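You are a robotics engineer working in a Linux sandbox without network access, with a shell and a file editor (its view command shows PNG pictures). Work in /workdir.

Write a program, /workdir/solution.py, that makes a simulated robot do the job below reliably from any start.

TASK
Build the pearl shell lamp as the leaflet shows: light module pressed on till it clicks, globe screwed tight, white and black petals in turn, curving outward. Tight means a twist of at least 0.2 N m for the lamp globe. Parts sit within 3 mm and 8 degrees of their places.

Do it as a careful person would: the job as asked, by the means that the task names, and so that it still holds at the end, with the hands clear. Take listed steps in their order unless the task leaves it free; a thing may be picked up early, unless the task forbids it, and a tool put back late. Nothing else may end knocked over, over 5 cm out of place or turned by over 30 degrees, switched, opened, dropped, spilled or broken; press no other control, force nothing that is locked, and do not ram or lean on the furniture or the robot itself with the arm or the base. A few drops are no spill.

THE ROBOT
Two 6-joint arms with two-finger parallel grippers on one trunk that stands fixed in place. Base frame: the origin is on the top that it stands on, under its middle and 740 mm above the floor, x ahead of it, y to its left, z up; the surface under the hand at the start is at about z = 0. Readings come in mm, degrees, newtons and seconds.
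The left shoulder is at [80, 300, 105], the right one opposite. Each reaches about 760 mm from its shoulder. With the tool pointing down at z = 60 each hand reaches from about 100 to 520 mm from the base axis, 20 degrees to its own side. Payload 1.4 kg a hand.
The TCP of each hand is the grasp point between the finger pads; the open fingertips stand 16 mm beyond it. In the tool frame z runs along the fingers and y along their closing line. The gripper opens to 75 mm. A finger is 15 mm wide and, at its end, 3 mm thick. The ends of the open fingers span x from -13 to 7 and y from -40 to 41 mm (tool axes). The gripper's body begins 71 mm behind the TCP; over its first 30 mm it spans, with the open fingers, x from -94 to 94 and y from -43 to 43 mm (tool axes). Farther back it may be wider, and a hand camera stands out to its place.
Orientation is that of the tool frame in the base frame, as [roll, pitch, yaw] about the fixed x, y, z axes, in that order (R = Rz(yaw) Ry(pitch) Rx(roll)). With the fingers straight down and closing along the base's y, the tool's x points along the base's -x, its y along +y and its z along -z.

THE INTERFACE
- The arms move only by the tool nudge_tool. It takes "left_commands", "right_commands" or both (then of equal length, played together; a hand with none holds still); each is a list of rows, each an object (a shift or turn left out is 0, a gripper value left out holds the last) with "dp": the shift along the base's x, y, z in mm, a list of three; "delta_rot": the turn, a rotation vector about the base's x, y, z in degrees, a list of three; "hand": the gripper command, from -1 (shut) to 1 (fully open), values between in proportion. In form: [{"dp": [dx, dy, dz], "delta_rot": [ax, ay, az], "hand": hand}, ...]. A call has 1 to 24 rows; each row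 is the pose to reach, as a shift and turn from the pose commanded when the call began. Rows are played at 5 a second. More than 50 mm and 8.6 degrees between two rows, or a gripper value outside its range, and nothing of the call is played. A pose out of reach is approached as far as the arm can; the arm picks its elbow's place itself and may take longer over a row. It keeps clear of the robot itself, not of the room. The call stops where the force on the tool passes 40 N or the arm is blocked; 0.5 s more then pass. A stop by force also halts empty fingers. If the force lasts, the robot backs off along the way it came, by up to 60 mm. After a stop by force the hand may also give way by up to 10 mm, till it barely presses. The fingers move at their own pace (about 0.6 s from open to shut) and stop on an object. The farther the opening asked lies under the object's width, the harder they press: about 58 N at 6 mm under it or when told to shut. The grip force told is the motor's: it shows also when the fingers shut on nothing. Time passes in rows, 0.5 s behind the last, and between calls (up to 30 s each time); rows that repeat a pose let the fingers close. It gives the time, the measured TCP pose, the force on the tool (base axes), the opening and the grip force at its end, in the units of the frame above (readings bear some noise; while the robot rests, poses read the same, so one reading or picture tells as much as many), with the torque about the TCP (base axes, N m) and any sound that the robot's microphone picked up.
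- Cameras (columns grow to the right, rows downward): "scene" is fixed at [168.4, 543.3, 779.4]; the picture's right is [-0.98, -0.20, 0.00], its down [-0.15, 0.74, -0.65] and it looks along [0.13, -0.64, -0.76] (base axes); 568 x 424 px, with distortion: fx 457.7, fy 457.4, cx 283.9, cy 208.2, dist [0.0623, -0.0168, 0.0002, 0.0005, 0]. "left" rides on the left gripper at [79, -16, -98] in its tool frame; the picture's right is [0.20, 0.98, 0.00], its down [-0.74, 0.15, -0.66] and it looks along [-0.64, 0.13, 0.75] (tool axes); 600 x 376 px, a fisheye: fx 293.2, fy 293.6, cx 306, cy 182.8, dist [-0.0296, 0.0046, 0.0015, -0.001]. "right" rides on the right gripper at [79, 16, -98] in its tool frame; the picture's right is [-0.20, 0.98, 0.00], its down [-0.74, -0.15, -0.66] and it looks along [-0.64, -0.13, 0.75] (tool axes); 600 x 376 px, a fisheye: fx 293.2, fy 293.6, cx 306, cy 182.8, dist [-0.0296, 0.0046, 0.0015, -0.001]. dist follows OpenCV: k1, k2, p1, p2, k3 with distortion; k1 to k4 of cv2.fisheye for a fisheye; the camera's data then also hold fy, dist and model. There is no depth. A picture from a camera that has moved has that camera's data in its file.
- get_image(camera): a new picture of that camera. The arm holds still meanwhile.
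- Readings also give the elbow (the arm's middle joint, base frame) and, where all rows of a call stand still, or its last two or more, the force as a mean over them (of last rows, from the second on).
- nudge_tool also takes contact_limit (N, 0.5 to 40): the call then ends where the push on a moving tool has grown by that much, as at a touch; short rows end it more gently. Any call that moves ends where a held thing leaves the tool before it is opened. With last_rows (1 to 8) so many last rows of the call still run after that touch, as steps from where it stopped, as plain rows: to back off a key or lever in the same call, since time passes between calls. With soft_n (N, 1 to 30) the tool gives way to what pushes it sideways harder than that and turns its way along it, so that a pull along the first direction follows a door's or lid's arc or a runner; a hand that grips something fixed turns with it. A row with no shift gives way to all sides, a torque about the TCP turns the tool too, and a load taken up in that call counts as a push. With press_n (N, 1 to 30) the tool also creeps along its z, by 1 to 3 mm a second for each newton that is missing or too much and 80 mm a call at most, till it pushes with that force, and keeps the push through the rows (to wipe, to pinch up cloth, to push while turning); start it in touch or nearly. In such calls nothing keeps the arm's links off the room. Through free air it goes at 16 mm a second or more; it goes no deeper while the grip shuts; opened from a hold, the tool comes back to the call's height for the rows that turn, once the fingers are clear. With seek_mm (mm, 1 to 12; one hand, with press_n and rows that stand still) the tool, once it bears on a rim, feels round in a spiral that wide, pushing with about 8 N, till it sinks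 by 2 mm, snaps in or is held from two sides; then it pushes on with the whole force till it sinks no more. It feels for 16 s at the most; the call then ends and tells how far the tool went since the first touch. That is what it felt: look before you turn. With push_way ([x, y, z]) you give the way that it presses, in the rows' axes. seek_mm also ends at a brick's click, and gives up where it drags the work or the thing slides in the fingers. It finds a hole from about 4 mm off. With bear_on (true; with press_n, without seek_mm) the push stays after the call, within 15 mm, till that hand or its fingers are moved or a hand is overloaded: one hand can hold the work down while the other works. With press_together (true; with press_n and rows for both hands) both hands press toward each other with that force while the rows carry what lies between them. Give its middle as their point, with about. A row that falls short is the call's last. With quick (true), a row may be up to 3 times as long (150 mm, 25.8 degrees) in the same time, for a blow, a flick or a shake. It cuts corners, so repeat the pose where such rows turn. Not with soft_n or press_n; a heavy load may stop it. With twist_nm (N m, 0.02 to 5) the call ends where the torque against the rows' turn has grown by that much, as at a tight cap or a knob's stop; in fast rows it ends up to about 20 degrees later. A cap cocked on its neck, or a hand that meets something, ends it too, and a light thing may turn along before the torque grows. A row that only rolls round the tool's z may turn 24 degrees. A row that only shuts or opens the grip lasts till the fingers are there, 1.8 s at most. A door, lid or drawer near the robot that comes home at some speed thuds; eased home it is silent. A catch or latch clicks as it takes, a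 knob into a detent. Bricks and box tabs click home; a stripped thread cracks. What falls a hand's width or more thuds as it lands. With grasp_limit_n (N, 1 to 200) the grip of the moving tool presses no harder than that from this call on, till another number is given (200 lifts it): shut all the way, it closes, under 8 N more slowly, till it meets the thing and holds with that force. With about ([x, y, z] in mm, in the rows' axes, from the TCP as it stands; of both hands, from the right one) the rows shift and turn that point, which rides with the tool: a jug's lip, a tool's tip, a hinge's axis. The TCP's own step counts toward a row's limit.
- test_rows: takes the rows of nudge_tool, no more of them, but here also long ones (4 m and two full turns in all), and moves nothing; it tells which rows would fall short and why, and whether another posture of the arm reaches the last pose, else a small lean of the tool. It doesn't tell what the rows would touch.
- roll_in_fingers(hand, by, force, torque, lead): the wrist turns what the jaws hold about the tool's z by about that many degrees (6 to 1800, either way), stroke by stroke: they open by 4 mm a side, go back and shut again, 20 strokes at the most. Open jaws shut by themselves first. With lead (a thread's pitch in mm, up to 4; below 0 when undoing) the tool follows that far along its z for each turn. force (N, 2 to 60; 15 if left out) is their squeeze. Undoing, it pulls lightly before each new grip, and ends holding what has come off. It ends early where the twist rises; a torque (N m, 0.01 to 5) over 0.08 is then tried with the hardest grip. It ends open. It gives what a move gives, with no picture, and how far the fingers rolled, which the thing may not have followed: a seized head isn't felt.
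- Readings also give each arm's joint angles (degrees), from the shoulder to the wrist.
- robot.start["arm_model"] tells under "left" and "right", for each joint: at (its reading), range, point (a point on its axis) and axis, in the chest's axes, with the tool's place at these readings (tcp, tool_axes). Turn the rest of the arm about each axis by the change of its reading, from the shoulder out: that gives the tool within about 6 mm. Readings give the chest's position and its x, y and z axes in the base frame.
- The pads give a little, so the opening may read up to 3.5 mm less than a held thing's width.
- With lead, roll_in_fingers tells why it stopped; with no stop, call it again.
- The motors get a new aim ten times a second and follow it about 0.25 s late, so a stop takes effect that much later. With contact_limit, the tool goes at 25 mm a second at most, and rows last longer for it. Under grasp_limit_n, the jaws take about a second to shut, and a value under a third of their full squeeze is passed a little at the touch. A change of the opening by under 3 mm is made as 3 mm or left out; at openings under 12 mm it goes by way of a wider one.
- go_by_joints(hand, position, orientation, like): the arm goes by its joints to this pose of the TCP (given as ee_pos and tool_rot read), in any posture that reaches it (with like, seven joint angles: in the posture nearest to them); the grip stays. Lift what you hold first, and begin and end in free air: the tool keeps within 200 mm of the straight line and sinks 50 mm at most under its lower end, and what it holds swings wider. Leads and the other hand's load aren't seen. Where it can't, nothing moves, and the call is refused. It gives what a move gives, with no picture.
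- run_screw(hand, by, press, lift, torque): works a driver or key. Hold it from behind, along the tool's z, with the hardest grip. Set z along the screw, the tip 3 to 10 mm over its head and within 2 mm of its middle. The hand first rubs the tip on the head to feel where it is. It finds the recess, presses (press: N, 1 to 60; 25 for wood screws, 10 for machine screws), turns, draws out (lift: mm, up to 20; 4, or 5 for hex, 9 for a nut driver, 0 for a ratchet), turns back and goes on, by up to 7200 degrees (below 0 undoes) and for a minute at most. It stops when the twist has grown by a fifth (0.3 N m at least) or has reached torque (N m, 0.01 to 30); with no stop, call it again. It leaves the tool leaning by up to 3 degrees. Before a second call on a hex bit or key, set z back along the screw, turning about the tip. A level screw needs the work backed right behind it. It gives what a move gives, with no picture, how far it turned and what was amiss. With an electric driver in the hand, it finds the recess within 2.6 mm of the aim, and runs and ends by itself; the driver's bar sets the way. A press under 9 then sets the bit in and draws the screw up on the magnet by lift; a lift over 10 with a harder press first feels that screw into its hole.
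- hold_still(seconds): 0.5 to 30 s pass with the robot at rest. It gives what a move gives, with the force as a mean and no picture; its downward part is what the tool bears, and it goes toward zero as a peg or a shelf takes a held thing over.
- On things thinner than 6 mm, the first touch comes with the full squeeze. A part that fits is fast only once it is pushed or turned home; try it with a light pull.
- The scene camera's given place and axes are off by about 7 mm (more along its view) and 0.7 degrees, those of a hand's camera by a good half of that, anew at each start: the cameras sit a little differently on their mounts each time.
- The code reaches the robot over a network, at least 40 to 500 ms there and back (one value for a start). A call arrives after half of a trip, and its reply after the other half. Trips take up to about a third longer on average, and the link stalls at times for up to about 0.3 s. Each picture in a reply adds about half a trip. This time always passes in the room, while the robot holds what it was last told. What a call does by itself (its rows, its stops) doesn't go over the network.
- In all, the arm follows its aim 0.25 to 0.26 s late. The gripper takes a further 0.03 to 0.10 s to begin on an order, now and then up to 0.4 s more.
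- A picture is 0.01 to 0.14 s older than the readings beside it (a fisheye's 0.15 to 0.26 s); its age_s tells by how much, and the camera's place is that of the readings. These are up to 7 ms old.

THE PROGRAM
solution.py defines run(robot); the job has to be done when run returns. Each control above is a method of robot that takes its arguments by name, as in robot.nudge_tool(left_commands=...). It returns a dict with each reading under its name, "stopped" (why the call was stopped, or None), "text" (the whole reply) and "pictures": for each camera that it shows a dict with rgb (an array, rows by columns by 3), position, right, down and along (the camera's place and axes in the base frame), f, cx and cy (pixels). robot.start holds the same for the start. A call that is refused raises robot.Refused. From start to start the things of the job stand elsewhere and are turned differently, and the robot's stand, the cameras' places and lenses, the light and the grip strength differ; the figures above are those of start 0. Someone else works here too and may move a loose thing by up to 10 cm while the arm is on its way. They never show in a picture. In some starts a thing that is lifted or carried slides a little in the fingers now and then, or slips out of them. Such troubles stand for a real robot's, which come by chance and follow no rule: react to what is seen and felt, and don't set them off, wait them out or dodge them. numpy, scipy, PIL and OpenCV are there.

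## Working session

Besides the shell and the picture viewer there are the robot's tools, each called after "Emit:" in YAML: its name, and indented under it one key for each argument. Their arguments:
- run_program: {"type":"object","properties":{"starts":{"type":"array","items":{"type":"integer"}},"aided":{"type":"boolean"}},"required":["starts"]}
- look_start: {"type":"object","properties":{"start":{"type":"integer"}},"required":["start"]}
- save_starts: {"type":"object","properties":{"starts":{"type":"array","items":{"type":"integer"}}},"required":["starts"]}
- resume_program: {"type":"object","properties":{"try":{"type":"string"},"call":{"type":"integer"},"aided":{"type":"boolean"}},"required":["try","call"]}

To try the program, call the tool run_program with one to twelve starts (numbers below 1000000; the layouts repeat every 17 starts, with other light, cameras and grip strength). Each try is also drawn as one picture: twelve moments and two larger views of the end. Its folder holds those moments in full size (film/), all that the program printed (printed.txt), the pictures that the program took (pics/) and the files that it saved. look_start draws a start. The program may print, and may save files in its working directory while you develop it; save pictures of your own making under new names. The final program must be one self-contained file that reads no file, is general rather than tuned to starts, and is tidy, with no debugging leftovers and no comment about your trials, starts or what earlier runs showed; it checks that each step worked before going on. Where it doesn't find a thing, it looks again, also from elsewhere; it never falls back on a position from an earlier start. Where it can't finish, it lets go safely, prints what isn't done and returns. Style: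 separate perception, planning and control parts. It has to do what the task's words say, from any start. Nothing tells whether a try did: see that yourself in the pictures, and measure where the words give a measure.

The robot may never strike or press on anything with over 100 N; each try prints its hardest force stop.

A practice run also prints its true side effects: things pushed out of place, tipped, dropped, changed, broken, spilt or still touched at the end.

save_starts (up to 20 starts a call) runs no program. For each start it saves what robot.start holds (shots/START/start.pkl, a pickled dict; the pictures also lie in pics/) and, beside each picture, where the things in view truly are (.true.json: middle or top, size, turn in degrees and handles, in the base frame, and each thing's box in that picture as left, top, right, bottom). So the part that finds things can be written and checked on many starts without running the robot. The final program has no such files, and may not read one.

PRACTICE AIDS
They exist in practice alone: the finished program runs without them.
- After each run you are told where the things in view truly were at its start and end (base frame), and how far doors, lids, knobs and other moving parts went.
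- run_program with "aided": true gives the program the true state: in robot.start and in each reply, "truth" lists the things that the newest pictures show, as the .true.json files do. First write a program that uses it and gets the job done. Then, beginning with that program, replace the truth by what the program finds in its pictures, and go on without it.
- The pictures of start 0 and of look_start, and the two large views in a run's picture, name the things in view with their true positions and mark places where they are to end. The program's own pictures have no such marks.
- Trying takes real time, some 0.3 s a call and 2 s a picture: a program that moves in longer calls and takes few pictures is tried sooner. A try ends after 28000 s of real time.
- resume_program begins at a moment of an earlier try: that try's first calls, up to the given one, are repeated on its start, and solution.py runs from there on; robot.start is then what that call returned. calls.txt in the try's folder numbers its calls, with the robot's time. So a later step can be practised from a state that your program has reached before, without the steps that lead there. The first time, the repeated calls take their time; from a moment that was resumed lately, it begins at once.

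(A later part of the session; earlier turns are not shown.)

```bash
cd /workdir; sed -n 26,78p src/20*.py; cat src/25*.py
```

```text
def beliefs(colours, favoured=None):
    """For each colour, the chance of each material; a favoured one gets the benefit of the doubt."""
    mean, weight = SWATCHES[:, 1:4], SWATCHES[:, 4:] ** -2
    flat = colours.reshape(-1, 3)
    distance = flat ** 2 @ weight.T - 2 * flat @ (mean * weight).T + np.sum(mean ** 2 * weight, 1)
    tail = 1 / (1 + distance / 12) ** 2
    member = (SWATCHES[:, :1] == np.arange(TABLE + 1)) * np.sqrt(weight.prod(1))[:, None].astype(np.float32)
    likelihood = (tail * tail * tail * tail @ member).reshape(colours.shape[:-1] + (-1,))
    if favoured is not None:
        likelihood *= 1 + 4 * (favoured[..., None] == np.arange(TABLE + 1))
    return likelihood / (likelihood.sum(-1, keepdims=True) + STRANGE_COLOUR)


def log_colours(rgb):
    red, green, blue = np.moveaxis(np.log(rgb.astype(np.float32) + 8), -1, 0)
    return np.stack([(red + green + blue) / 3, red - green, blue - green], -1)


def sample(image, pixels):
    pixels = pixels.astype(np.float32)
    return cv2.remap(image, pixels[..., 0], pixels[..., 1], cv2.INTER_LINEAR)


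def picture_pose(picture):
    axes = np.array([picture["right"], picture["down"], picture["along"]]).T
    return make_pose(picture["position"], Rotation.from_matrix(axes).as_matrix())


def read_pose(reply, side):
    rotation = Rotation.from_euler("xyz", reply[side + "_tool_rot"], degrees=True)
    return make_pose(reply[side + "_ee_pos"], rotation.as_matrix())


class Camera:
    """A hand's fisheye camera: its lens, its useful field, and the table's colour as it shows it."""

    def __init__(self, picture):
        self.focal = np.array([picture["f"], picture["fy"]])
        self.centre = np.array([picture["cx"], picture["cy"]])
        self.bend = np.r_[np.asarray(picture["dist"])[::-1], 1]
        self.table_colour = np.array([4.68, 0.065, -0.09], np.float32)
        rows, columns = picture["rgb"].shape[:2]
        self.grid = self.rays(np.stack(np.meshgrid(np.arange(columns), np.arange(rows)), -1)).astype(np.float32)
        self.field = ((self.grid[..., 2] > 0.56) & (np.arange(rows) < 290)[:, None]).astype(np.uint8) * 255

    def project(self, points):
        radius = np.maximum(norm(points[..., :2], axis=-1, keepdims=True), 1e-9)
        angle = np.minimum(np.arctan2(radius, points[..., 2:]), 1.5)
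        return self.centre + self.focal * points[..., :2] / radius * angle * np.polyval(self.bend, angle ** 2)

    def rays(self, pixels):


# ---- the things on the table ----

WANTED = {"base": 1, "rack": 2, "globe": 1, "battery": 1, "module": 1, "white petal": 3, "black petal": 3}
BLOBS = {  # material, the height at which it shows, and the least and the most area there
    "rack": (WOOD, 15, 2500, 25000), "globe": (CREAM, 29, 1300, 12000), "battery": (BLUE, 22, 350, 5000),
    "module": (WHITE, 24, 300, 2500), "white petal": (PEARL, 10, 600, 9000), "black petal": (TEAL, 10, 500, 9000)}
PETAL_RESTS = [  # hollow side up, hollow side down, and leaning on something with the tip or the tab
    shift(z=14) @ turn("x", 109), shift(z=2.5) @ turn("x", 74) @ turn("z", 180),
    shift(z=2.5) @ turn("x", 90), shift(z=22) @ turn("x", 119), shift(z=2.5) @ turn("x", 62) @ turn("z", 180)]


def is_petal(kind):
    return kind.endswith("petal")


def in_work_area(points):
    x, y = points[..., 0], points[..., 1]
    return (x > 0) & (x < 640) & (abs(y) < 700)


@dataclass(eq=False)
class Thing:
    kind: str
    pose: np.ndarray
    sightings: list = field(default_factory=list)
    seat: np.ndarray = None  # once it is part of the lamp, its pose in the frame of the lamp's base

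    def __post_init__(self):
        self.rest = self.pose

    @property
    def shape(self):
        return SHAPES[self.kind]

    @property
    def middle(self):
        return apply(self.pose, self.shape.middle)

    @property
    def evidence(self):
        """How strongly the pictures speak for this thing; one in which it is missing speaks against it."""
        return sum(s.seen * (s.match - 0.5) * 2 for s in self.sightings)

    def doubt(self, sideways, heading_spread, height=0.0, tilt=0.0, pivot=None):
        """The covariance of the pose of this thing, given in level axes about its middle."""
        turns = heading_spread if self.kind not in ("battery", "module") else 0.1
        spreads = [sideways, sideways, max(height, 0.1), max(tilt, 0.1), max(tilt, 0.1), turns]
        return covariance(spreads, inv(self.pose) @ shift(*(self.middle if pivot is None else pivot)))

    def resting(self):
        """The pose in which the thing would rest, and the inverse covariance of its own about that.

        A petal may lean on something at any angle, but mostly touches the table somewhere.
        """
        if not is_petal(self.kind):
            return self.rest, inv(self.doubt(100, 60, 0.2, 0.1))
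        points = apply(self.pose, self.shape.points)
        lowest = points[points[:, 2].argmin()]
        if lowest[2] > 6:
            return self.rest, inv(self.doubt(100, 60, 8, 15))
        return shift(z=-lowest[2]) @ self.pose, inv(self.doubt(100, 60, 0.7, 8, lowest))

    def settle(self):
        """Moves the pose to where the sightings agree best."""
        sightings = [s for s in self.sightings if s.good]
        places = [s.arm.tool(s.joints) @ s.arm.mount @ s.pose for s in sightings]
        for width in (1e3, 8, 4, 4) if sightings else ():
            rest, information = self.resting()
            slope = information @ unscrew(inv(self.pose) @ rest)
            for sighting, error in zip(sightings, unscrew(inv(places) @ self.pose)):
                miss = sighting.offset - sighting.weights @ error
                weighted = sighting.weights.T / (1 + miss @ miss / width ** 2)
                information, slope = information + weighted @ sighting.weights, slope + weighted @ miss
            self.pose = self.pose @ screw(np.linalg.solve(information, slope))


@dataclass(eq=False)
class Load:
    """A part in a hand: the fingers' gap on it, its pose in the tool's frame, and that pose's covariance."""

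    kind: str
    width: float
    pose: np.ndarray
    doubt: np.ndarray = field(default_factory=lambda: np.zeros((6, 6)))

    def fills(self, gap):
        return self.width - 3 < gap < self.width + 5

    def slack(self, size):
        """The covariance of a slide and a swing between the pads."""
        return covariance(size * np.array([1, 0.2, 1, 0.4, 1.5, 0.4]), inv(self.pose) @ shift(z=8))

    def refine(self, view, camera, others=(), wobble=(0.3, 0.1)):
        """Corrects the pose by a picture taken from this pose in the tool's frame; tells whether the part was seen."""
        search = self.doubt + self.slack(1.5) + covariance(np.repeat(wobble, 3), inv(self.pose) @ camera)
        fits = []
        for swing, drop in ((0, 0), (10, 0), (-10, 0), (0, 6), (22, 0), (-22, 0), (38, 0), (-38, 0)):
            guess = inv(camera) @ shift(z=8 + drop) @ turn("y", swing) @ shift(z=-8) @ self.pose
            fits.append(sight(view, SHAPES[self.kind], guess, search, others, wobble))
            if fits[0].quality > 0.7:
                break
        fit = max(fits, key=lambda fit: fit.quality + (0.35 if fit.good else 0.1) * (fit is fits[0]))
        if not fit.good:
            return False
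        miss = fit.offset - fit.weights @ unscrew(inv(camera @ fit.pose) @ self.pose)
        for size in (0.2, 1.5, 8):
            doubt = self.doubt + self.slack(size)
            spread = inv(fit.weights @ doubt @ fit.weights.T + np.eye(6))
            if miss @ spread @ miss < 20:
                break
        gain = doubt @ fit.weights.T @ spread
        self.pose, self.doubt = self.pose @ screw(gain @ miss), doubt - gain @ fit.weights @ doubt
        return True


class Fingers:
    """The ends of both fingers, as one shape in the tool's frame."""

    def __init__(self, gap):
        self.shapes = finger_shapes(gap)
        self.points, self.middle = self.shapes[0].points[4:], np.zeros(3)

    def outline(self, eye):
        points, *rest = map(np.concatenate, zip(*(shape.outline(eye) for shape in self.shapes)))
        return [values[points[:, 2] > -36] for values in (points, *rest)]


def slot_of(seat):
    return round(heading(seat[:2, 3]) / 60) % 6


def levelled(pose):
    return shift(*pose[:2, 3]) @ turn("z", heading(pose[:, 0]))


def nearest_turn(pose, like):
    """Of the six poses in which the base looks the same, the one nearest to another."""
    return pose @ turn("z", 60 * round(wrapped(heading(like[:, 0]) - heading(pose[:, 0])) / 60))


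def hexagon_pose(view):
    """The base's pose from its ring of slots in one picture, or None."""
    marks = view.on_plane(view.slots, BASE_TOP)
    marks = marks[in_work_area(marks)]
    ring = apply(turn("z", np.arange(6) * 60.0), [[SLOT_RING, 0, BASE_TOP]])[:, 0]
    best, fewest = None, 2
    for one, other in itertools.permutations(marks, 2):
        if abs(norm(other - one) - SLOT_RING) < 12:
            pose = shift(*(one + other) / 2) @ turn("z", heading(other - one) - 120) @ shift(*-(ring[0] + ring[1]) / 2)
            misses = norm(apply(pose, ring)[:, None] - marks, axis=2).min(1)
            count = np.sum(np.maximum(1 - (misses / 20) ** 2, 0))
            if count > fewest + 0.3:
                best, fewest = pose, count - 0.3
    return best


def blob_guesses(view, kind, chances):
    """For each patch of a thing's colour in a picture, the poses in which the thing might lie there."""
    material, height, least, most = BLOBS[kind]
    chance = chances[..., material] + {PEARL: chances[..., WHITE], WHITE: chances[..., BRASS]}.get(material, 0)
    mask = ((cv2.blur(chance, (3, 3)) > 0.5) & (view.free > 0)).astype(np.uint8)
    count, labels, boxes, _ = cv2.connectedComponentsWithStats(cv2.morphologyEx(mask, cv2.MORPH_OPEN, np.ones((3, 3))))
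    eye = view.pose[:3, 3]
    for label in np.flatnonzero((boxes[:, 4] > 60) & (boxes[:, 4] < 40000) & (np.arange(count) > 0)):
        points = view.on_plane(view.camera.grid[labels == label], height)
        areas = norm(points - eye, axis=1) ** 3 / (eye[2] - height) / view.camera.focal.prod()
        centre = np.average(points, 0, areas)
        if not (least < areas.sum() < most and in_work_area(centre)) or norm(centre - eye) > 3 * eye[2]:
            continue
        if material == WHITE and chances[labels == label][:, WHITE].mean() < 0.3:
            continue
        along = np.linalg.eigh(np.cov(points[:, :2].T, aweights=areas))[1][:, 1]
        frame = shift(*centre[:2]) @ turn("z", heading(along))
        low, high = np.percentile(apply(inv(frame), points)[:, 0], [0.5, 99.5])
        if kind == "rack":
            poses = [frame @ shift(x) for x in (low + 110, high - 110)]
        elif kind == "globe":
            poses = [frame @ turn("z", a) @ shift(-44, 0, 29) @ turn("y", 90) for a in range(0, 360, 30)]
        elif is_petal(kind):
            poses = [frame @ turn("z", a) @ shift(0, 56) @ rest for a in (90, -90) for rest in PETAL_RESTS]
        else:
            poses = [frame]
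        yield areas.sum() / norm(centre - eye), centre, poses


class World:
    """The arms' calibration and the things that have been found."""

    def __init__(self, start):
        self.arms = {side: ArmModel(side, start) for side in SIDES}
        self.things = []
        self.loads = dict.fromkeys(SIDES)
        self.mounts = []
        self.mishaps = {side: np.zeros((0, 6)) for side in SIDES}  # the postures in which steps have failed
        self.barred = {side: np.zeros((0, 6)) for side in SIDES}  # and those that an arm could not pass

    def all(self, kind):
        return [thing for thing in self.things if thing.kind == kind]

    def loose(self, kind):
        return [thing for thing in self.all(kind) if thing.seat is None]

    @property
    def base(self):
        return self.all("base")[0]

    @property
    def fitted(self):
        return [thing for thing in self.things if thing.seat is not None]

    @property
    def open_slots(self):
        taken = [slot_of(thing.seat) for thing in self.fitted if is_petal(thing.kind)]
        return [slot for slot in range(6) if slot not in taken]

    def move_lamp(self, pose):
        self.base.pose = levelled(pose)
        for thing in self.fitted:
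            thing.pose = self.base.pose @ thing.seat

    def sight_lamp(self, view):
        """The lamp's pose by one picture, or None. It bears the arm's errors there, and so holds for moves nearby."""
        for slack in (3, 8):
            sighting = self.sight(view, self.base, self.base.doubt(slack, slack / 2, 2.0, 1.0))
            if sighting.marks >= 2 or sighting.match * sighting.seen > 0.2 and sighting.match > 0.65:
                return view.pose @ sighting.pose
        return None

    def find_lamp(self, view):
        """Follows the lamp to where a picture shows it; tells whether it does."""
        before, pose = self.base.pose, hexagon_pose(view)
        if pose is not None:
            self.move_lamp(nearest_turn(pose, before))
        pose = self.sight_lamp(view)
        self.move_lamp(before if pose is None else pose)
        return pose is not None

    def sight_fitted(self, view, thing):
        """The pose of a fitted part in the frame of its seat, or None if the picture doesn't show it."""
        lamp = self.sight_lamp(view)
        if lamp is None:
            return None
        kept, thing.pose = thing.pose, lamp @ thing.seat
        sighting = self.sight(view, thing, thing.doubt(1.5, 2, 3, 2.5))
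        seat, thing.pose = thing.pose, kept
        return inv(seat) @ view.pose @ sighting.pose if sighting.good else None

    @property
    def free_ahead(self):
        """Up to where the table is free of the leaflet: at least as far as the parts lie."""
        return max([LEAFLET_FOOT] + [apply(t.pose, t.shape.points)[:, 0].max() + 15 for t in self.things])

    def missing(self):
        kinds = [thing.kind for thing in [*self.things, *self.loads.values()] if thing]
        return [kind for kind, count in WANTED.items() if kinds.count(kind) < count]

    def sight(self, view, thing, doubt, **options):
        """Fits a thing in a picture, minding what stands before it."""
        camera = inv(view.pose)
        middle = apply(camera, thing.middle)
        load = self.loads[view.arm.side]
        others = [(SHAPES[load.kind], inv(view.arm.mount) @ load.pose)] if load else []
        for other in self.things:
            place = apply(camera, other.middle)
            apart = np.radians(angle_between(place, middle))
            if other is not thing and apart < other.shape.radius / norm(place) + thing.shape.radius / norm(middle):
                others.append((other.shape, camera @ other.pose))
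        return sight(view, thing.shape, camera @ thing.pose, doubt, others, **options)

    def locate(self, thing, views, slack, wobble=(0.4, 0.12), most=99):
        """Fits a thing in the nearest pictures that show it, and sets its pose from them."""
        ranked = []
        for view in views:
            pose = view.pose
            shown = view.shows(apply(inv(pose) @ thing.pose, thing.shape.points[::3])).mean()
            if shown > 0.3 and norm(thing.middle - pose[:3, 3]) < min(700, 3.5 * pose[2, 3]):
                ranked.append((norm(thing.middle - pose[:3, 3]) / shown, len(ranked), view))
        tilt = 1.5 * slack if is_petal(thing.kind) else 0.2 * slack
        doubt = thing.doubt(slack, 1.5 * slack if thing.kind != "rack" else 0.6 * slack, 0.5 * slack, tilt)
        thing.sightings = [self.sight(view, thing, doubt, wobble=wobble) for *_, view in sorted(ranked)[:most]]
        thing.settle()

    def find_mount(self, views):
        """Finds where a camera sits from the outline of the fingers before it."""
        arm = views[0].arm
        for spreads in ([4, 0.5], [1.5, 0.4]):
            doubt = covariance(np.repeat(spreads, 3), arm.mount)
            found = [sight(view, Fingers(view.gap), inv(arm.mount), doubt, wobble=(0.3, 0.05)) for view in views]
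            self.mounts = [s for s in self.mounts if s.arm is not arm] + [s for s in found if s.good]
            self.calibrate()

    def calibrate(self):
        """Adjusts both arms' models and the things' poses together, so that all sightings agree."""
        things = [thing for thing in self.things if any(s.good for s in thing.sightings)]
        arms, size = list(self.arms.values()), len(ArmModel.SPREAD)
        pairs = [(k, s) for k, thing in enumerate(things) for s in thing.sightings if s.good]
        owners, sightings = zip(*pairs + [(-1, s) for s in self.mounts]) if pairs or self.mounts else ((), ())
        if not sightings:
            return
        owners, joints = np.array(owners), np.array([s.joints for s in sightings])
        undo, weights = inv([s.pose for s in sightings]), np.array([s.weights for s in sightings])
        offsets, first = np.array([s.offset for s in sightings]), np.array([s.arm is arms[0] for s in sightings])
        starts = np.array([thing.pose for thing in things] + [np.eye(4)])
        rests, holds = zip(*[thing.resting() for thing in things], (np.eye(4), np.eye(6)))
        rests, holds = inv(rests), np.linalg.cholesky(holds).swapaxes(1, 2)

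        def misfit(values):
            poses = starts @ screw(values[2 * size:].reshape(-1, 6))
            relative = np.zeros((len(sightings), 4, 4))
            for arm, own, chosen in zip(arms, values[:2 * size].reshape(2, size), (first, ~first)):
                arm.values = own
                in_tool = inv(arm.tool(joints[chosen])) @ poses[owners[chosen]]
                in_tool[owners[chosen] < 0] = np.eye(4)
                relative[chosen] = inv(arm.mount) @ in_tool
            misses = (weights @ unscrew(undo @ relative)[..., None])[..., 0] - offsets
            misses /= (1 + np.sum(misses ** 2, 1, keepdims=True) / 16) ** 0.35
            priors = [(arm.values - arm.EXPECTED) / arm.SPREAD for arm in arms]
            return np.concatenate([misses.ravel(), (holds @ unscrew(rests @ poses)[..., None]).ravel(), *priors])

        values = np.concatenate([arm.values for arm in arms] + [np.zeros(6 * len(starts))])
        values = least_squares(misfit, values, x_scale="jac", ftol=1e-3, max_nfev=15).x
        misfit(values)
        for thing, step in zip(things, values[2 * size:].reshape(-1, 6)):
            thing.pose = thing.pose @ screw(step)

    def find_base(self, views):
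        """Finds the base by its slots, even while the arms are not yet calibrated."""
        found = []
        for view in views:
            pose = hexagon_pose(view)
            if pose is not None:
                guess = Thing("base", pose)
                fit = sight(view, guess.shape, inv(view.pose) @ pose, guess.doubt(8, 4, 15, 4))
                if fit.marks >= 3 and fit.match > 0.5:
                    found.append((fit.marks + fit.match, view.pose @ fit.pose, view))
        if found:
            best = max(found, key=lambda find: find[0])[1]
            base = Thing("base", levelled(best))
            self.things.append(base)
            for _, pose, view in found:
                expected = inv(view.pose) @ nearest_turn(pose, best)
                base.sightings.append(sight(view, base.shape, expected, base.doubt(2, 1, 2, 1)))

    def find(self, kinds, views, wobble=(0.4, 0.12)):
        """Looks for the missing things of these kinds; a find has to fit in the pictures that show its place."""
        patches = {kind: [] for kind in kinds}
        for view in views:
            chances = beliefs(view.colours(view.rgb))
            for kind in kinds:
                patches[kind] += [(*guess, view) for guess in blob_guesses(view, kind, chances)]
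        for kind in kinds:
            found = []
            for _, centre, poses, view in sorted(patches[kind], key=lambda patch: -patch[0]):
                sure = self.all(kind) + [thing for thing in found if thing.evidence > 1.5]
                if not any(self.covers(thing, centre) for thing in sure):
                    found += self.best_guess(kind, poses, view, views, wobble)
            for thing in sorted(found, key=lambda thing: -thing.evidence):
                if kind in self.missing() and not any(self.same(thing, other) for other in self.things):
                    self.things.append(thing)

    @staticmethod
    def covers(thing, point):
        along = apply(inv(thing.pose), point)
        return abs(along[0]) < 110 and abs(along[1]) < 25 if thing.kind == "rack" else (
            norm((point - thing.middle)[:2]) < 22)

    @staticmethod
    def same(thing, other):
        return norm(thing.middle - other.middle) < 18 or thing.kind == other.kind == "rack" and (
            World.covers(thing, other.middle))

    def best_guess(self, kind, poses, view, views, wobble):
        guesses = [Thing(kind, pose) for pose in poses]
        guesses.sort(key=lambda guess: -likeness(view, guess))
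        for guess in guesses[:4]:
            self.locate(guess, [view], 6, wobble)
        guesses = [guess for guess in guesses[:4] if guess.evidence > 0]
        for guess in guesses:
            for slack in (6, 3):
                self.locate(guess, views, slack, wobble, most=4)
        return sorted((guess for guess in guesses if guess.evidence > 0.4), key=lambda guess: -guess.evidence)[:1]


def likeness(view, thing):
    """How well the colours in a picture suit a thing in its present pose, each material counting alike."""
    pose, shape = inv(view.pose) @ thing.pose, thing.shape
    faces = shape.facing(inv(pose)[:3, 3]) & (shape.materials != TABLE)
    materials = shape.materials[faces]
    colours = view.colours(sample(view.rgb, view.camera.project(apply(pose, shape.centres[faces]))[None])[0])
    chances = beliefs(colours, materials)[np.arange(len(materials)), materials]
    return sum(chances[materials == material].mean() for material in set(materials))
```

```bash
cd /workdir; cat src/30*.py; cat src/40*.py
```

```text
# ======================================================================================
# PLANNING: free space, paths, grasps and the way of each part to the lamp
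# ======================================================================================

OPEN = 75.0
PARKED = np.array([-45.0, -30, 97, 70, 90, 0])
JOINT_WEIGHTS = np.array([1.5, 1.3, 1.0, 0.9, 0.9, 0.7])
FAR = 30.0  # clearances beyond this are not told apart
LEAFLET_FOOT, LEAFLET_LEAN = 470.0, 0.73  # the leaflet stands behind the parts and leans back

# Bodies are lists of balls: x, y, z, radius.
ARM_BALLS = [
    np.array([(0, 0, z, 38) for z in (60, 110, 160, 210)] + [(0, 0, 264, 48)]),
    np.array([(x, 0, 60, 38) for x in (20, 70, 120, 170, 210)]),
    np.array([(0, 0, 0, 44), (37, 0, 0, 40)]),
    np.array([(0, 0, 0, 40)])]
PALM_BALLS = np.array([(x, y, -82, 22) for x in (-76, -45, -14) for y in (-27, 0, 27)]
                      + [(-44, 0, z, 33) for z in (-110, -135)] + [(25, 0, -106, 18), (52, 0, -104, 20)])
BODY_BALLS = np.array(  # the arms' mounts and the mast, with the margin that the robot keeps from them
    [(57, (300 + y) * side, 35, 48) for side in (1, -1) for y in (-68, -34, 0, 34, 68)]
    + [(68, 300, 100, 63), (68, -300, 100, 63), (-2, 0, 42, 60)]
    + [(-4, 0, z, 50) for z in range(70, 700, 35)], float)


@lru_cache(maxsize=64)
def hand_balls(side, gap):
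    balls = []
    for z in (14.5, 10, 5, 0, -6, -13, -21, -30, -41, -54):
        back, front, *edges = (np.interp(z, FINGER_SECTIONS[:, 0], column) for column in FINGER_SECTIONS.T[1:])
        size = (edges[2] - edges[1]) / 2
        for x in np.linspace(back + size * 0.6, front - size * 0.8, int((front - back) / (2 * size + 1)) + 2):
            inner, outer = (np.interp(x, (back, front), pair) for pair in (edges[:2], edges[:1:-1]))
            radius = max((outer - inner) / 2, 0.7 * size)
            balls += [(x, way * (gap / 2 + inner + radius), z, radius) for way in (1, -1)]
    return np.r_[balls, PALM_BALLS, [(*ArmModel.MOUNT * [1, SIDES[side], 1], 16)]]


@lru_cache(maxsize=None)
def part_balls(kind):
    points = thinned(SHAPES[kind].skin, 12.0)
    return np.c_[points, np.full(len(points), 3.0)]


def placed(pose, balls):
    points = apply(pose, balls[:, :3])
    return np.concatenate([points, np.broadcast_to(balls[:, 3:], points.shape[:-1] + (1,))], -1)


def gap_between(balls, others):
    """The least gap between each of several bodies and one other body."""
    flat = balls.reshape(-1, 4)
    gaps = (cdist(flat[:, :3], others[:, :3]) - others[:, 3]).min(1) - flat[:, 3]
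    return gaps.reshape(balls.shape[:-1]).min(-1)


@dataclass
class Posture:
    """An arm's joints, the gap of its fingers, and the balls of what it holds, in the tool's frame."""

    joints: np.ndarray
    gap: float = OPEN
    load: np.ndarray = field(default_factory=lambda: np.zeros((0, 4)))


def arm_balls(arm, posture):
    """The balls of the upper arm, of the rest of the arm, and of the hand with its load."""
    *links, tool = arm.links(posture.joints)
    upper, *lower = (placed(link, balls) for link, balls in zip(links, ARM_BALLS))
    return upper, np.concatenate(lower, -2), placed(tool, np.r_[hand_balls(arm.side, round(posture.gap)), posture.load])


class Room:
    """The free space of one arm among the things and beside the other arm."""

    def __init__(self, world, side, things, other=None):
        self.world, self.side, self.arm = world, side, world.arms[side]
        self.cloud = cKDTree(np.concatenate([[0 * UP]] + [apply(thing.pose, thing.shape.skin) for thing in things]))
        self.height = self.cloud.maxes[2]
        self.bodies = np.concatenate([BODY_BALLS, *arm_balls(world.arms[other_side(side)], other or Posture(PARKED))])
        self.wall = world.free_ahead

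    def clearance(self, joints, gap, load=None):
        """How far the arm keeps from everything, for each row of joint angles."""
        posture = Posture(joints, gap) if load is None else Posture(joints, gap, load)
        upper, lower, hand = arm_balls(self.arm, posture)
        balls = np.concatenate([lower, hand], 1)
        x, _, z, radius = np.moveaxis(balls, -1, 0)
        gaps = np.minimum(z - radius + 3 * (radius < 3), FAR)
        gaps = np.minimum(gaps, np.where(z - radius < 290, (self.wall - x + LEAFLET_LEAN * z) * 0.8 - radius, FAR))
        for chosen, size in ((radius < 8, 8), (radius >= 8, 45)):
            chosen &= z - radius < self.height + FAR
            near = self.cloud.query(balls[chosen][:, :3], distance_upper_bound=FAR + size)[0]
            gaps[chosen] = np.minimum(gaps[chosen], near - radius[chosen])
        near = (cdist(self.bodies[:, :3], balls[:, [0, 5, 7, 8, -1], :3].reshape(-1, 3)).min(1) < 330)
        gaps = np.minimum(gaps.min(1), gap_between(balls, self.bodies[near]) if near.any() else FAR)
        own = norm(hand[:, :, None, :3] - upper[:, None, :, :3], axis=-1) - hand[:, :, None, 3] - upper[:, None, :, 3]
        barred = cdist(joints, self.world.barred[self.side]).min(1, initial=FAR)
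        return np.min([gaps, own.min((1, 2)), barred], 0)

    def wariness(self, joints):
        """A cost for each row of joint angles that grows with the steps that have failed near it."""
        return 2 * np.nan_to_num(np.exp(-(cdist(joints, self.world.mishaps[self.side]) / 15) ** 2)).sum(1)

    def costs(self, stations, least=2.0):
        """The cost of each candidate that has to pass all stations, each of tool poses and a gap."""
        joints = [self.arm.joints_for(tools) for tools, _ in stations]
        margin = np.min([joint_margin(q) for q in joints], 0)
        stretch = np.nan_to_num(np.min([q[:, 2] for q in joints], 0))
        room = np.where((margin > 3) & (stretch > 26), FAR, -np.inf)
        for q, (_, gaps) in zip(joints, stations):
            gaps = np.broadcast_to(gaps, room.shape)
            for gap in np.unique(gaps):
                chosen = (gaps == gap) & (room > least)
                if chosen.any():
                    room[chosen] = np.minimum(room[chosen], self.clearance(q[chosen], gap))
        cost = 8 / np.maximum(margin, 1) + 6 / np.maximum(room - least + 1, 1) + np.maximum(50 - stretch, 0) / 15
        return np.where(room > least, cost + np.max([self.wariness(q) for q in joints], 0), np.inf)

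    def path(self, start, goal, gap, load=None):
        """Joint angles to pass on the way from start to goal, or None."""
        ends = np.array([start, goal])
        tools = self.arm.tool(ends)
        nodes = [ends, self.arm.joints_for(tools @ shift(z=-50))]
        nodes += [self.arm.joints_for(shift(z=rise) @ tools) for rise in (40, 90, 160)]
        for posture in ([-25, 95, 70, 90], [-10, 70, 75, 90], [-50, 110, 60, 90]):
            nodes.append(np.c_[ends[:, 0], [posture] * 2, ends[:, 5]])
        random = np.random.default_rng(0)
        for extra in (0, 40, 150):
            nodes.append(start + random.random((extra, 1)) * (goal - start) + random.normal(0, 25, (extra, 6)))
            points = np.concatenate(nodes)
            points = np.r_[ends, points[2:][joint_margin(points[2:]) > 3]]
            room = self.clearance(points, gap, load)
            usable = (room > 8) | (np.arange(len(points)) < 2)
            way = self.shortest_way(points[usable], room[usable], gap, load)
            if way is not None:
                return way
        return None

    def shortest_way(self, points, room, gap, load):
        queue, reached = [(0.0, 0.0, 0, [])], set()
        lengths = cdist(points * JOINT_WEIGHTS, points * JOINT_WEIGHTS) + 5
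        for _ in range(600):
            if not queue:
                break
            _, length, node, way = heapq.heappop(queue)
            if node in reached or way and not self.passable(points[[way[-1], node]], room[[way[-1], node]], gap, load):
                continue
            if node == 1:
                return points[way[1:] + [1]]
            reached.add(node)
            for onward in set(range(len(points))) - reached:
                total = length + lengths[node, onward]
                heapq.heappush(queue, (total + lengths[onward, 1] * (onward != 1), total, onward, way + [node]))
        return None

    def passable(self, ends, room, gap, load):
        """Whether a straight move of the joints keeps well clear; less is asked close to tight ends."""
        travel = 7 * norm((ends[1] - ends[0]) * JOINT_WEIGHTS)
        share = np.linspace(0, 1, int(travel / 20) + 3)[1:-1]
        needed = np.minimum(room[0] - 1 + share * travel / 25, room[1] - 1 + (1 - share) * travel / 25)
        joints = ends[0] + share[:, None] * (ends[1] - ends[0])
        return all((self.clearance(joints[k::3], gap, load) > np.minimum(needed[k::3], 20)).all()
                   for k in (1, 0, 2) if len(share) > k)


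def other_side(side):
    return "right" if side == "left" else "left"


# ======================================================================================
# CONTROL: moving a hand, and the skills built on that
# ======================================================================================

ROWS_PER_CALL, ROW_SHIFT, ROW_TURN = 24, 40.0, 7.4
FRICTION = np.array([0.04, 0.14, 0.03, 0.38, 0.38, 0.38])  # how far each joint trails its aim
STIFFNESS = np.array([350.0, 350, 350, 18, 14, 12])  # of the joints, in N m per radian
HARDEST_GRIP = 200
TWIST = 0.3  # in N m beyond the twist of the free thread


class Trouble(Exception):
    """A step has not gone as planned."""


class Stopped(Trouble):
    """A move has ended early."""


class Hand:
    """One arm with its gripper and its camera. Tool poses are true ones; joint angles are readings."""

    def __init__(self, robot, arm, heard):
        self.robot, self.arm, self.side = robot, arm, arm.side
        self.read(robot.start)
        self.aim, self.bias, self.opening, self.heard = self.joints, np.zeros(6), OPEN, heard

    def read(self, reply):
        self.joints = inverse_kinematics(self.arm.sign, read_pose(reply, self.side))
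        self.gap = reply[self.side + "_finger_gap"]
        self.twist = reply[self.side + "_moment"][2]

    @property
    def tool(self):
        return self.arm.tool(self.joints)

    def poses(self, joints):
        return link_poses(self.arm.sign, joints)[-1]

    def play(self, rows, **options):
        """Runs through rows of joint angles, with more rows between those that lie far apart."""
        if not np.isfinite(rows).all():
            raise Trouble(f"the {self.side} arm is too short for a move")
        filled = []
        for start, end in zip([self.aim, *rows], rows):
            poses = self.poses(np.linspace(start, end, 9))
            steps = difference(poses[1:], poses[:-1])
            count = 8 * max(norm(steps[:, :3], axis=1).max() / ROW_SHIFT, norm(steps[:, 3:], axis=1).max() / ROW_TURN)
            filled += list(np.linspace(start, end, int(count) + 2)[1:])
        for chunk in np.array_split(np.array(filled), -(-len(filled) // ROWS_PER_CALL)):
            commands = [{"dp": step[:3].tolist(), "delta_rot": step[3:].tolist(), "hand": 2 * self.opening / OPEN - 1}
                        for step in difference(self.poses(chunk), self.poses(self.aim))]
            reply = self.robot.nudge_tool(**{self.side + "_commands": commands}, **options)
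            self.read(reply)
            self.heard += re.findall("snap|pop|thud|crack", str(reply.get("heard")))
            if reply["stopped"] or "out of reach" in reply["text"]:
                self.aim = self.joints
                raise Stopped(f"the {self.side} arm stopped: {reply['stopped'] or 'out of reach'}")
            self.aim = chunk[-1]

    def deflection(self, joints, point, force):
        """How far the joints have to be aimed beyond their places to push on a point of the tool with a force."""
        tools = self.arm.tool(joints + np.r_[np.zeros((1, 6)), 0.01 * np.eye(6)])
        points = apply(tools, [apply(inv(tools[0]), point)])[:, 0]
        return np.degrees((points[1:] - points[0]) / 1000 / np.radians(0.01) @ force / STIFFNESS)

    def glide(self, tool, pace=15.0, hold=3, push=None):
        """Goes straight to a tool pose; push is a point and the force to put on it there."""
        goal = self.arm.joints_for(tool)
        if not joint_margin(goal) > -1:
            raise Trouble(f"the {self.side} arm can't reach its goal")
        start, end = self.poses([self.joints, goal])
        step = difference(end, start)
        count = int(max(norm(step[:3]) / pace, norm(step[3:]) / min(pace, 6))) + 1
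        shares = np.minimum(np.arange(1, count + hold + 1) / count, 1)
        rows = inverse_kinematics(self.arm.sign, stepped(start, shares[:, None] * step))
        lead = FRICTION * np.clip((goal - self.joints) / 0.1, -1, 1)
        self.play(rows + lead + self.bias + (self.deflection(goal, *push) if push else 0))

    def settle(self, tool, tries=3):
        """Comes to rest in free air at a pose, and learns how far the arm sags there."""
        for _ in range(tries):
            self.glide(tool)
            if norm(difference(tool, self.tool) * [1, 1, 0.6, 1.5, 1.5, 1]) < 1.3:
                break
            self.bias = self.bias + 0.4 * (self.arm.joints_for(tool) - self.joints)

    def open(self, gap):
        self.opening = float(min(gap, OPEN))
        self.play([self.aim] * 3)

    def shut(self, force):
        """Shuts the fingers and waits till they rest."""
        self.opening = 0.0
        for rows in (5, 2, 2, 2):
            before = self.gap
            self.play([self.aim] * rows, grasp_limit_n=force)
            if abs(self.gap - before) < 0.3:
                break

    def fingers_in(self, view):
        return [(finger, inv(view.pose) @ self.tool) for finger in finger_shapes(self.gap)]

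    def picture(self):
        return View(self.arm, self.robot.get_image(camera=self.side)["pictures"][self.side], self.gap)

    def look(self):
        view = self.picture()
        view.mask_fingers()
        view.even_light()
        return view


def insert(hand, load, mouth, entry):
    """Sets a held part into its seat; mouth is its pose as it begins to enter. Tells how deep it went."""
    grasp = inv(load.pose)

    def place():
        return (inv(mouth) @ hand.tool @ load.pose)[:3, 3]

    def go(goal, force, share=1.0, pace=2.0):
        pose = entry.pose(mouth, goal, share)
        hand.glide(pose @ grasp, pace, push=(pose[:3, 3], mouth[:3, :3] @ force))

    hand.settle(entry.pose(mouth, entry.landing + 7 * UP) @ grasp)
    go(entry.landing, np.zeros(3))
    way, pull = np.sign(entry.drag[0]), 0.0
    for step in range(10):
        before = place()
        if before[2] < -entry.caught or way * before[0] > 7 or pull > 3 and before[2] < 2 - entry.caught:
            break
        go(before + np.r_[entry.drag * [step > 0, 1], -1.5], np.array([way * pull, entry.drag[1], -1.5]))
        if step > 0 and way * (place() - before)[0] < 1:
            pull = min(pull + 1.2, 6)
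    go(place() - 3 * UP, -UP, 0)
    stalls = 0
    while place()[2] > 0.7 - entry.depth and stalls < 1 + (place()[2] < -entry.caught):
        before = place()
        go(before * [1, 1, 0] + max(before[2] - 5, -entry.depth - 1) * UP, -(1 + 2 * stalls) * UP, 0)
        stalls += place()[2] > before[2] - 1
    return -place()[2]


def press(hand, tool):
    """Presses down with the fingertips, harder and harder, till something clicks."""
    tip, earlier = apply(tool, -FINGERTIP[:3, 3]), len(hand.heard)
    hand.settle(shift(z=6) @ tool)
    hand.glide(tool, pace=2)
    for force in range(8, 50, 5):
        hand.glide(shift(z=-0.4 * force) @ tool, push=(tip, -force * UP))
        if "snap" in hand.heard[earlier:]:
            break
    hand.glide(shift(z=10) @ tool, pace=8)


def turn_stroke(hand, stroke, force, split=1):
    """Grips at the first of these tool poses, turns through them, lets go and comes back.

    Gives the share of the stroke that was turned, and whether the twist rose; split slows it by so many times.
    """
    rows = hand.arm.joints_for(shift(z=np.linspace(0, -len(stroke) / 10, len(stroke))) @ stroke) + hand.bias
    hand.glide(stroke[0])
    hand.shut(force)
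    held = abs(hand.gap - ROUND_PARTS["globe"][0]) < 5
    try:
        if held:
            hand.play(np.concatenate([np.linspace(a, b, split + 1)[1:] for a, b in zip(rows, rows[1:])]), twist_nm=TWIST)
        resisted = held and -hand.twist > TWIST + 0.1
    except Stopped:
        resisted = True
    reached = norm(rows - hand.joints, axis=1).argmin()
    hand.open(OPEN)
    hand.play(rows[reached::-1])
    if not held:
        raise Trouble("the globe is not between the fingers")
    return reached / (len(rows) - 1), resisted
```

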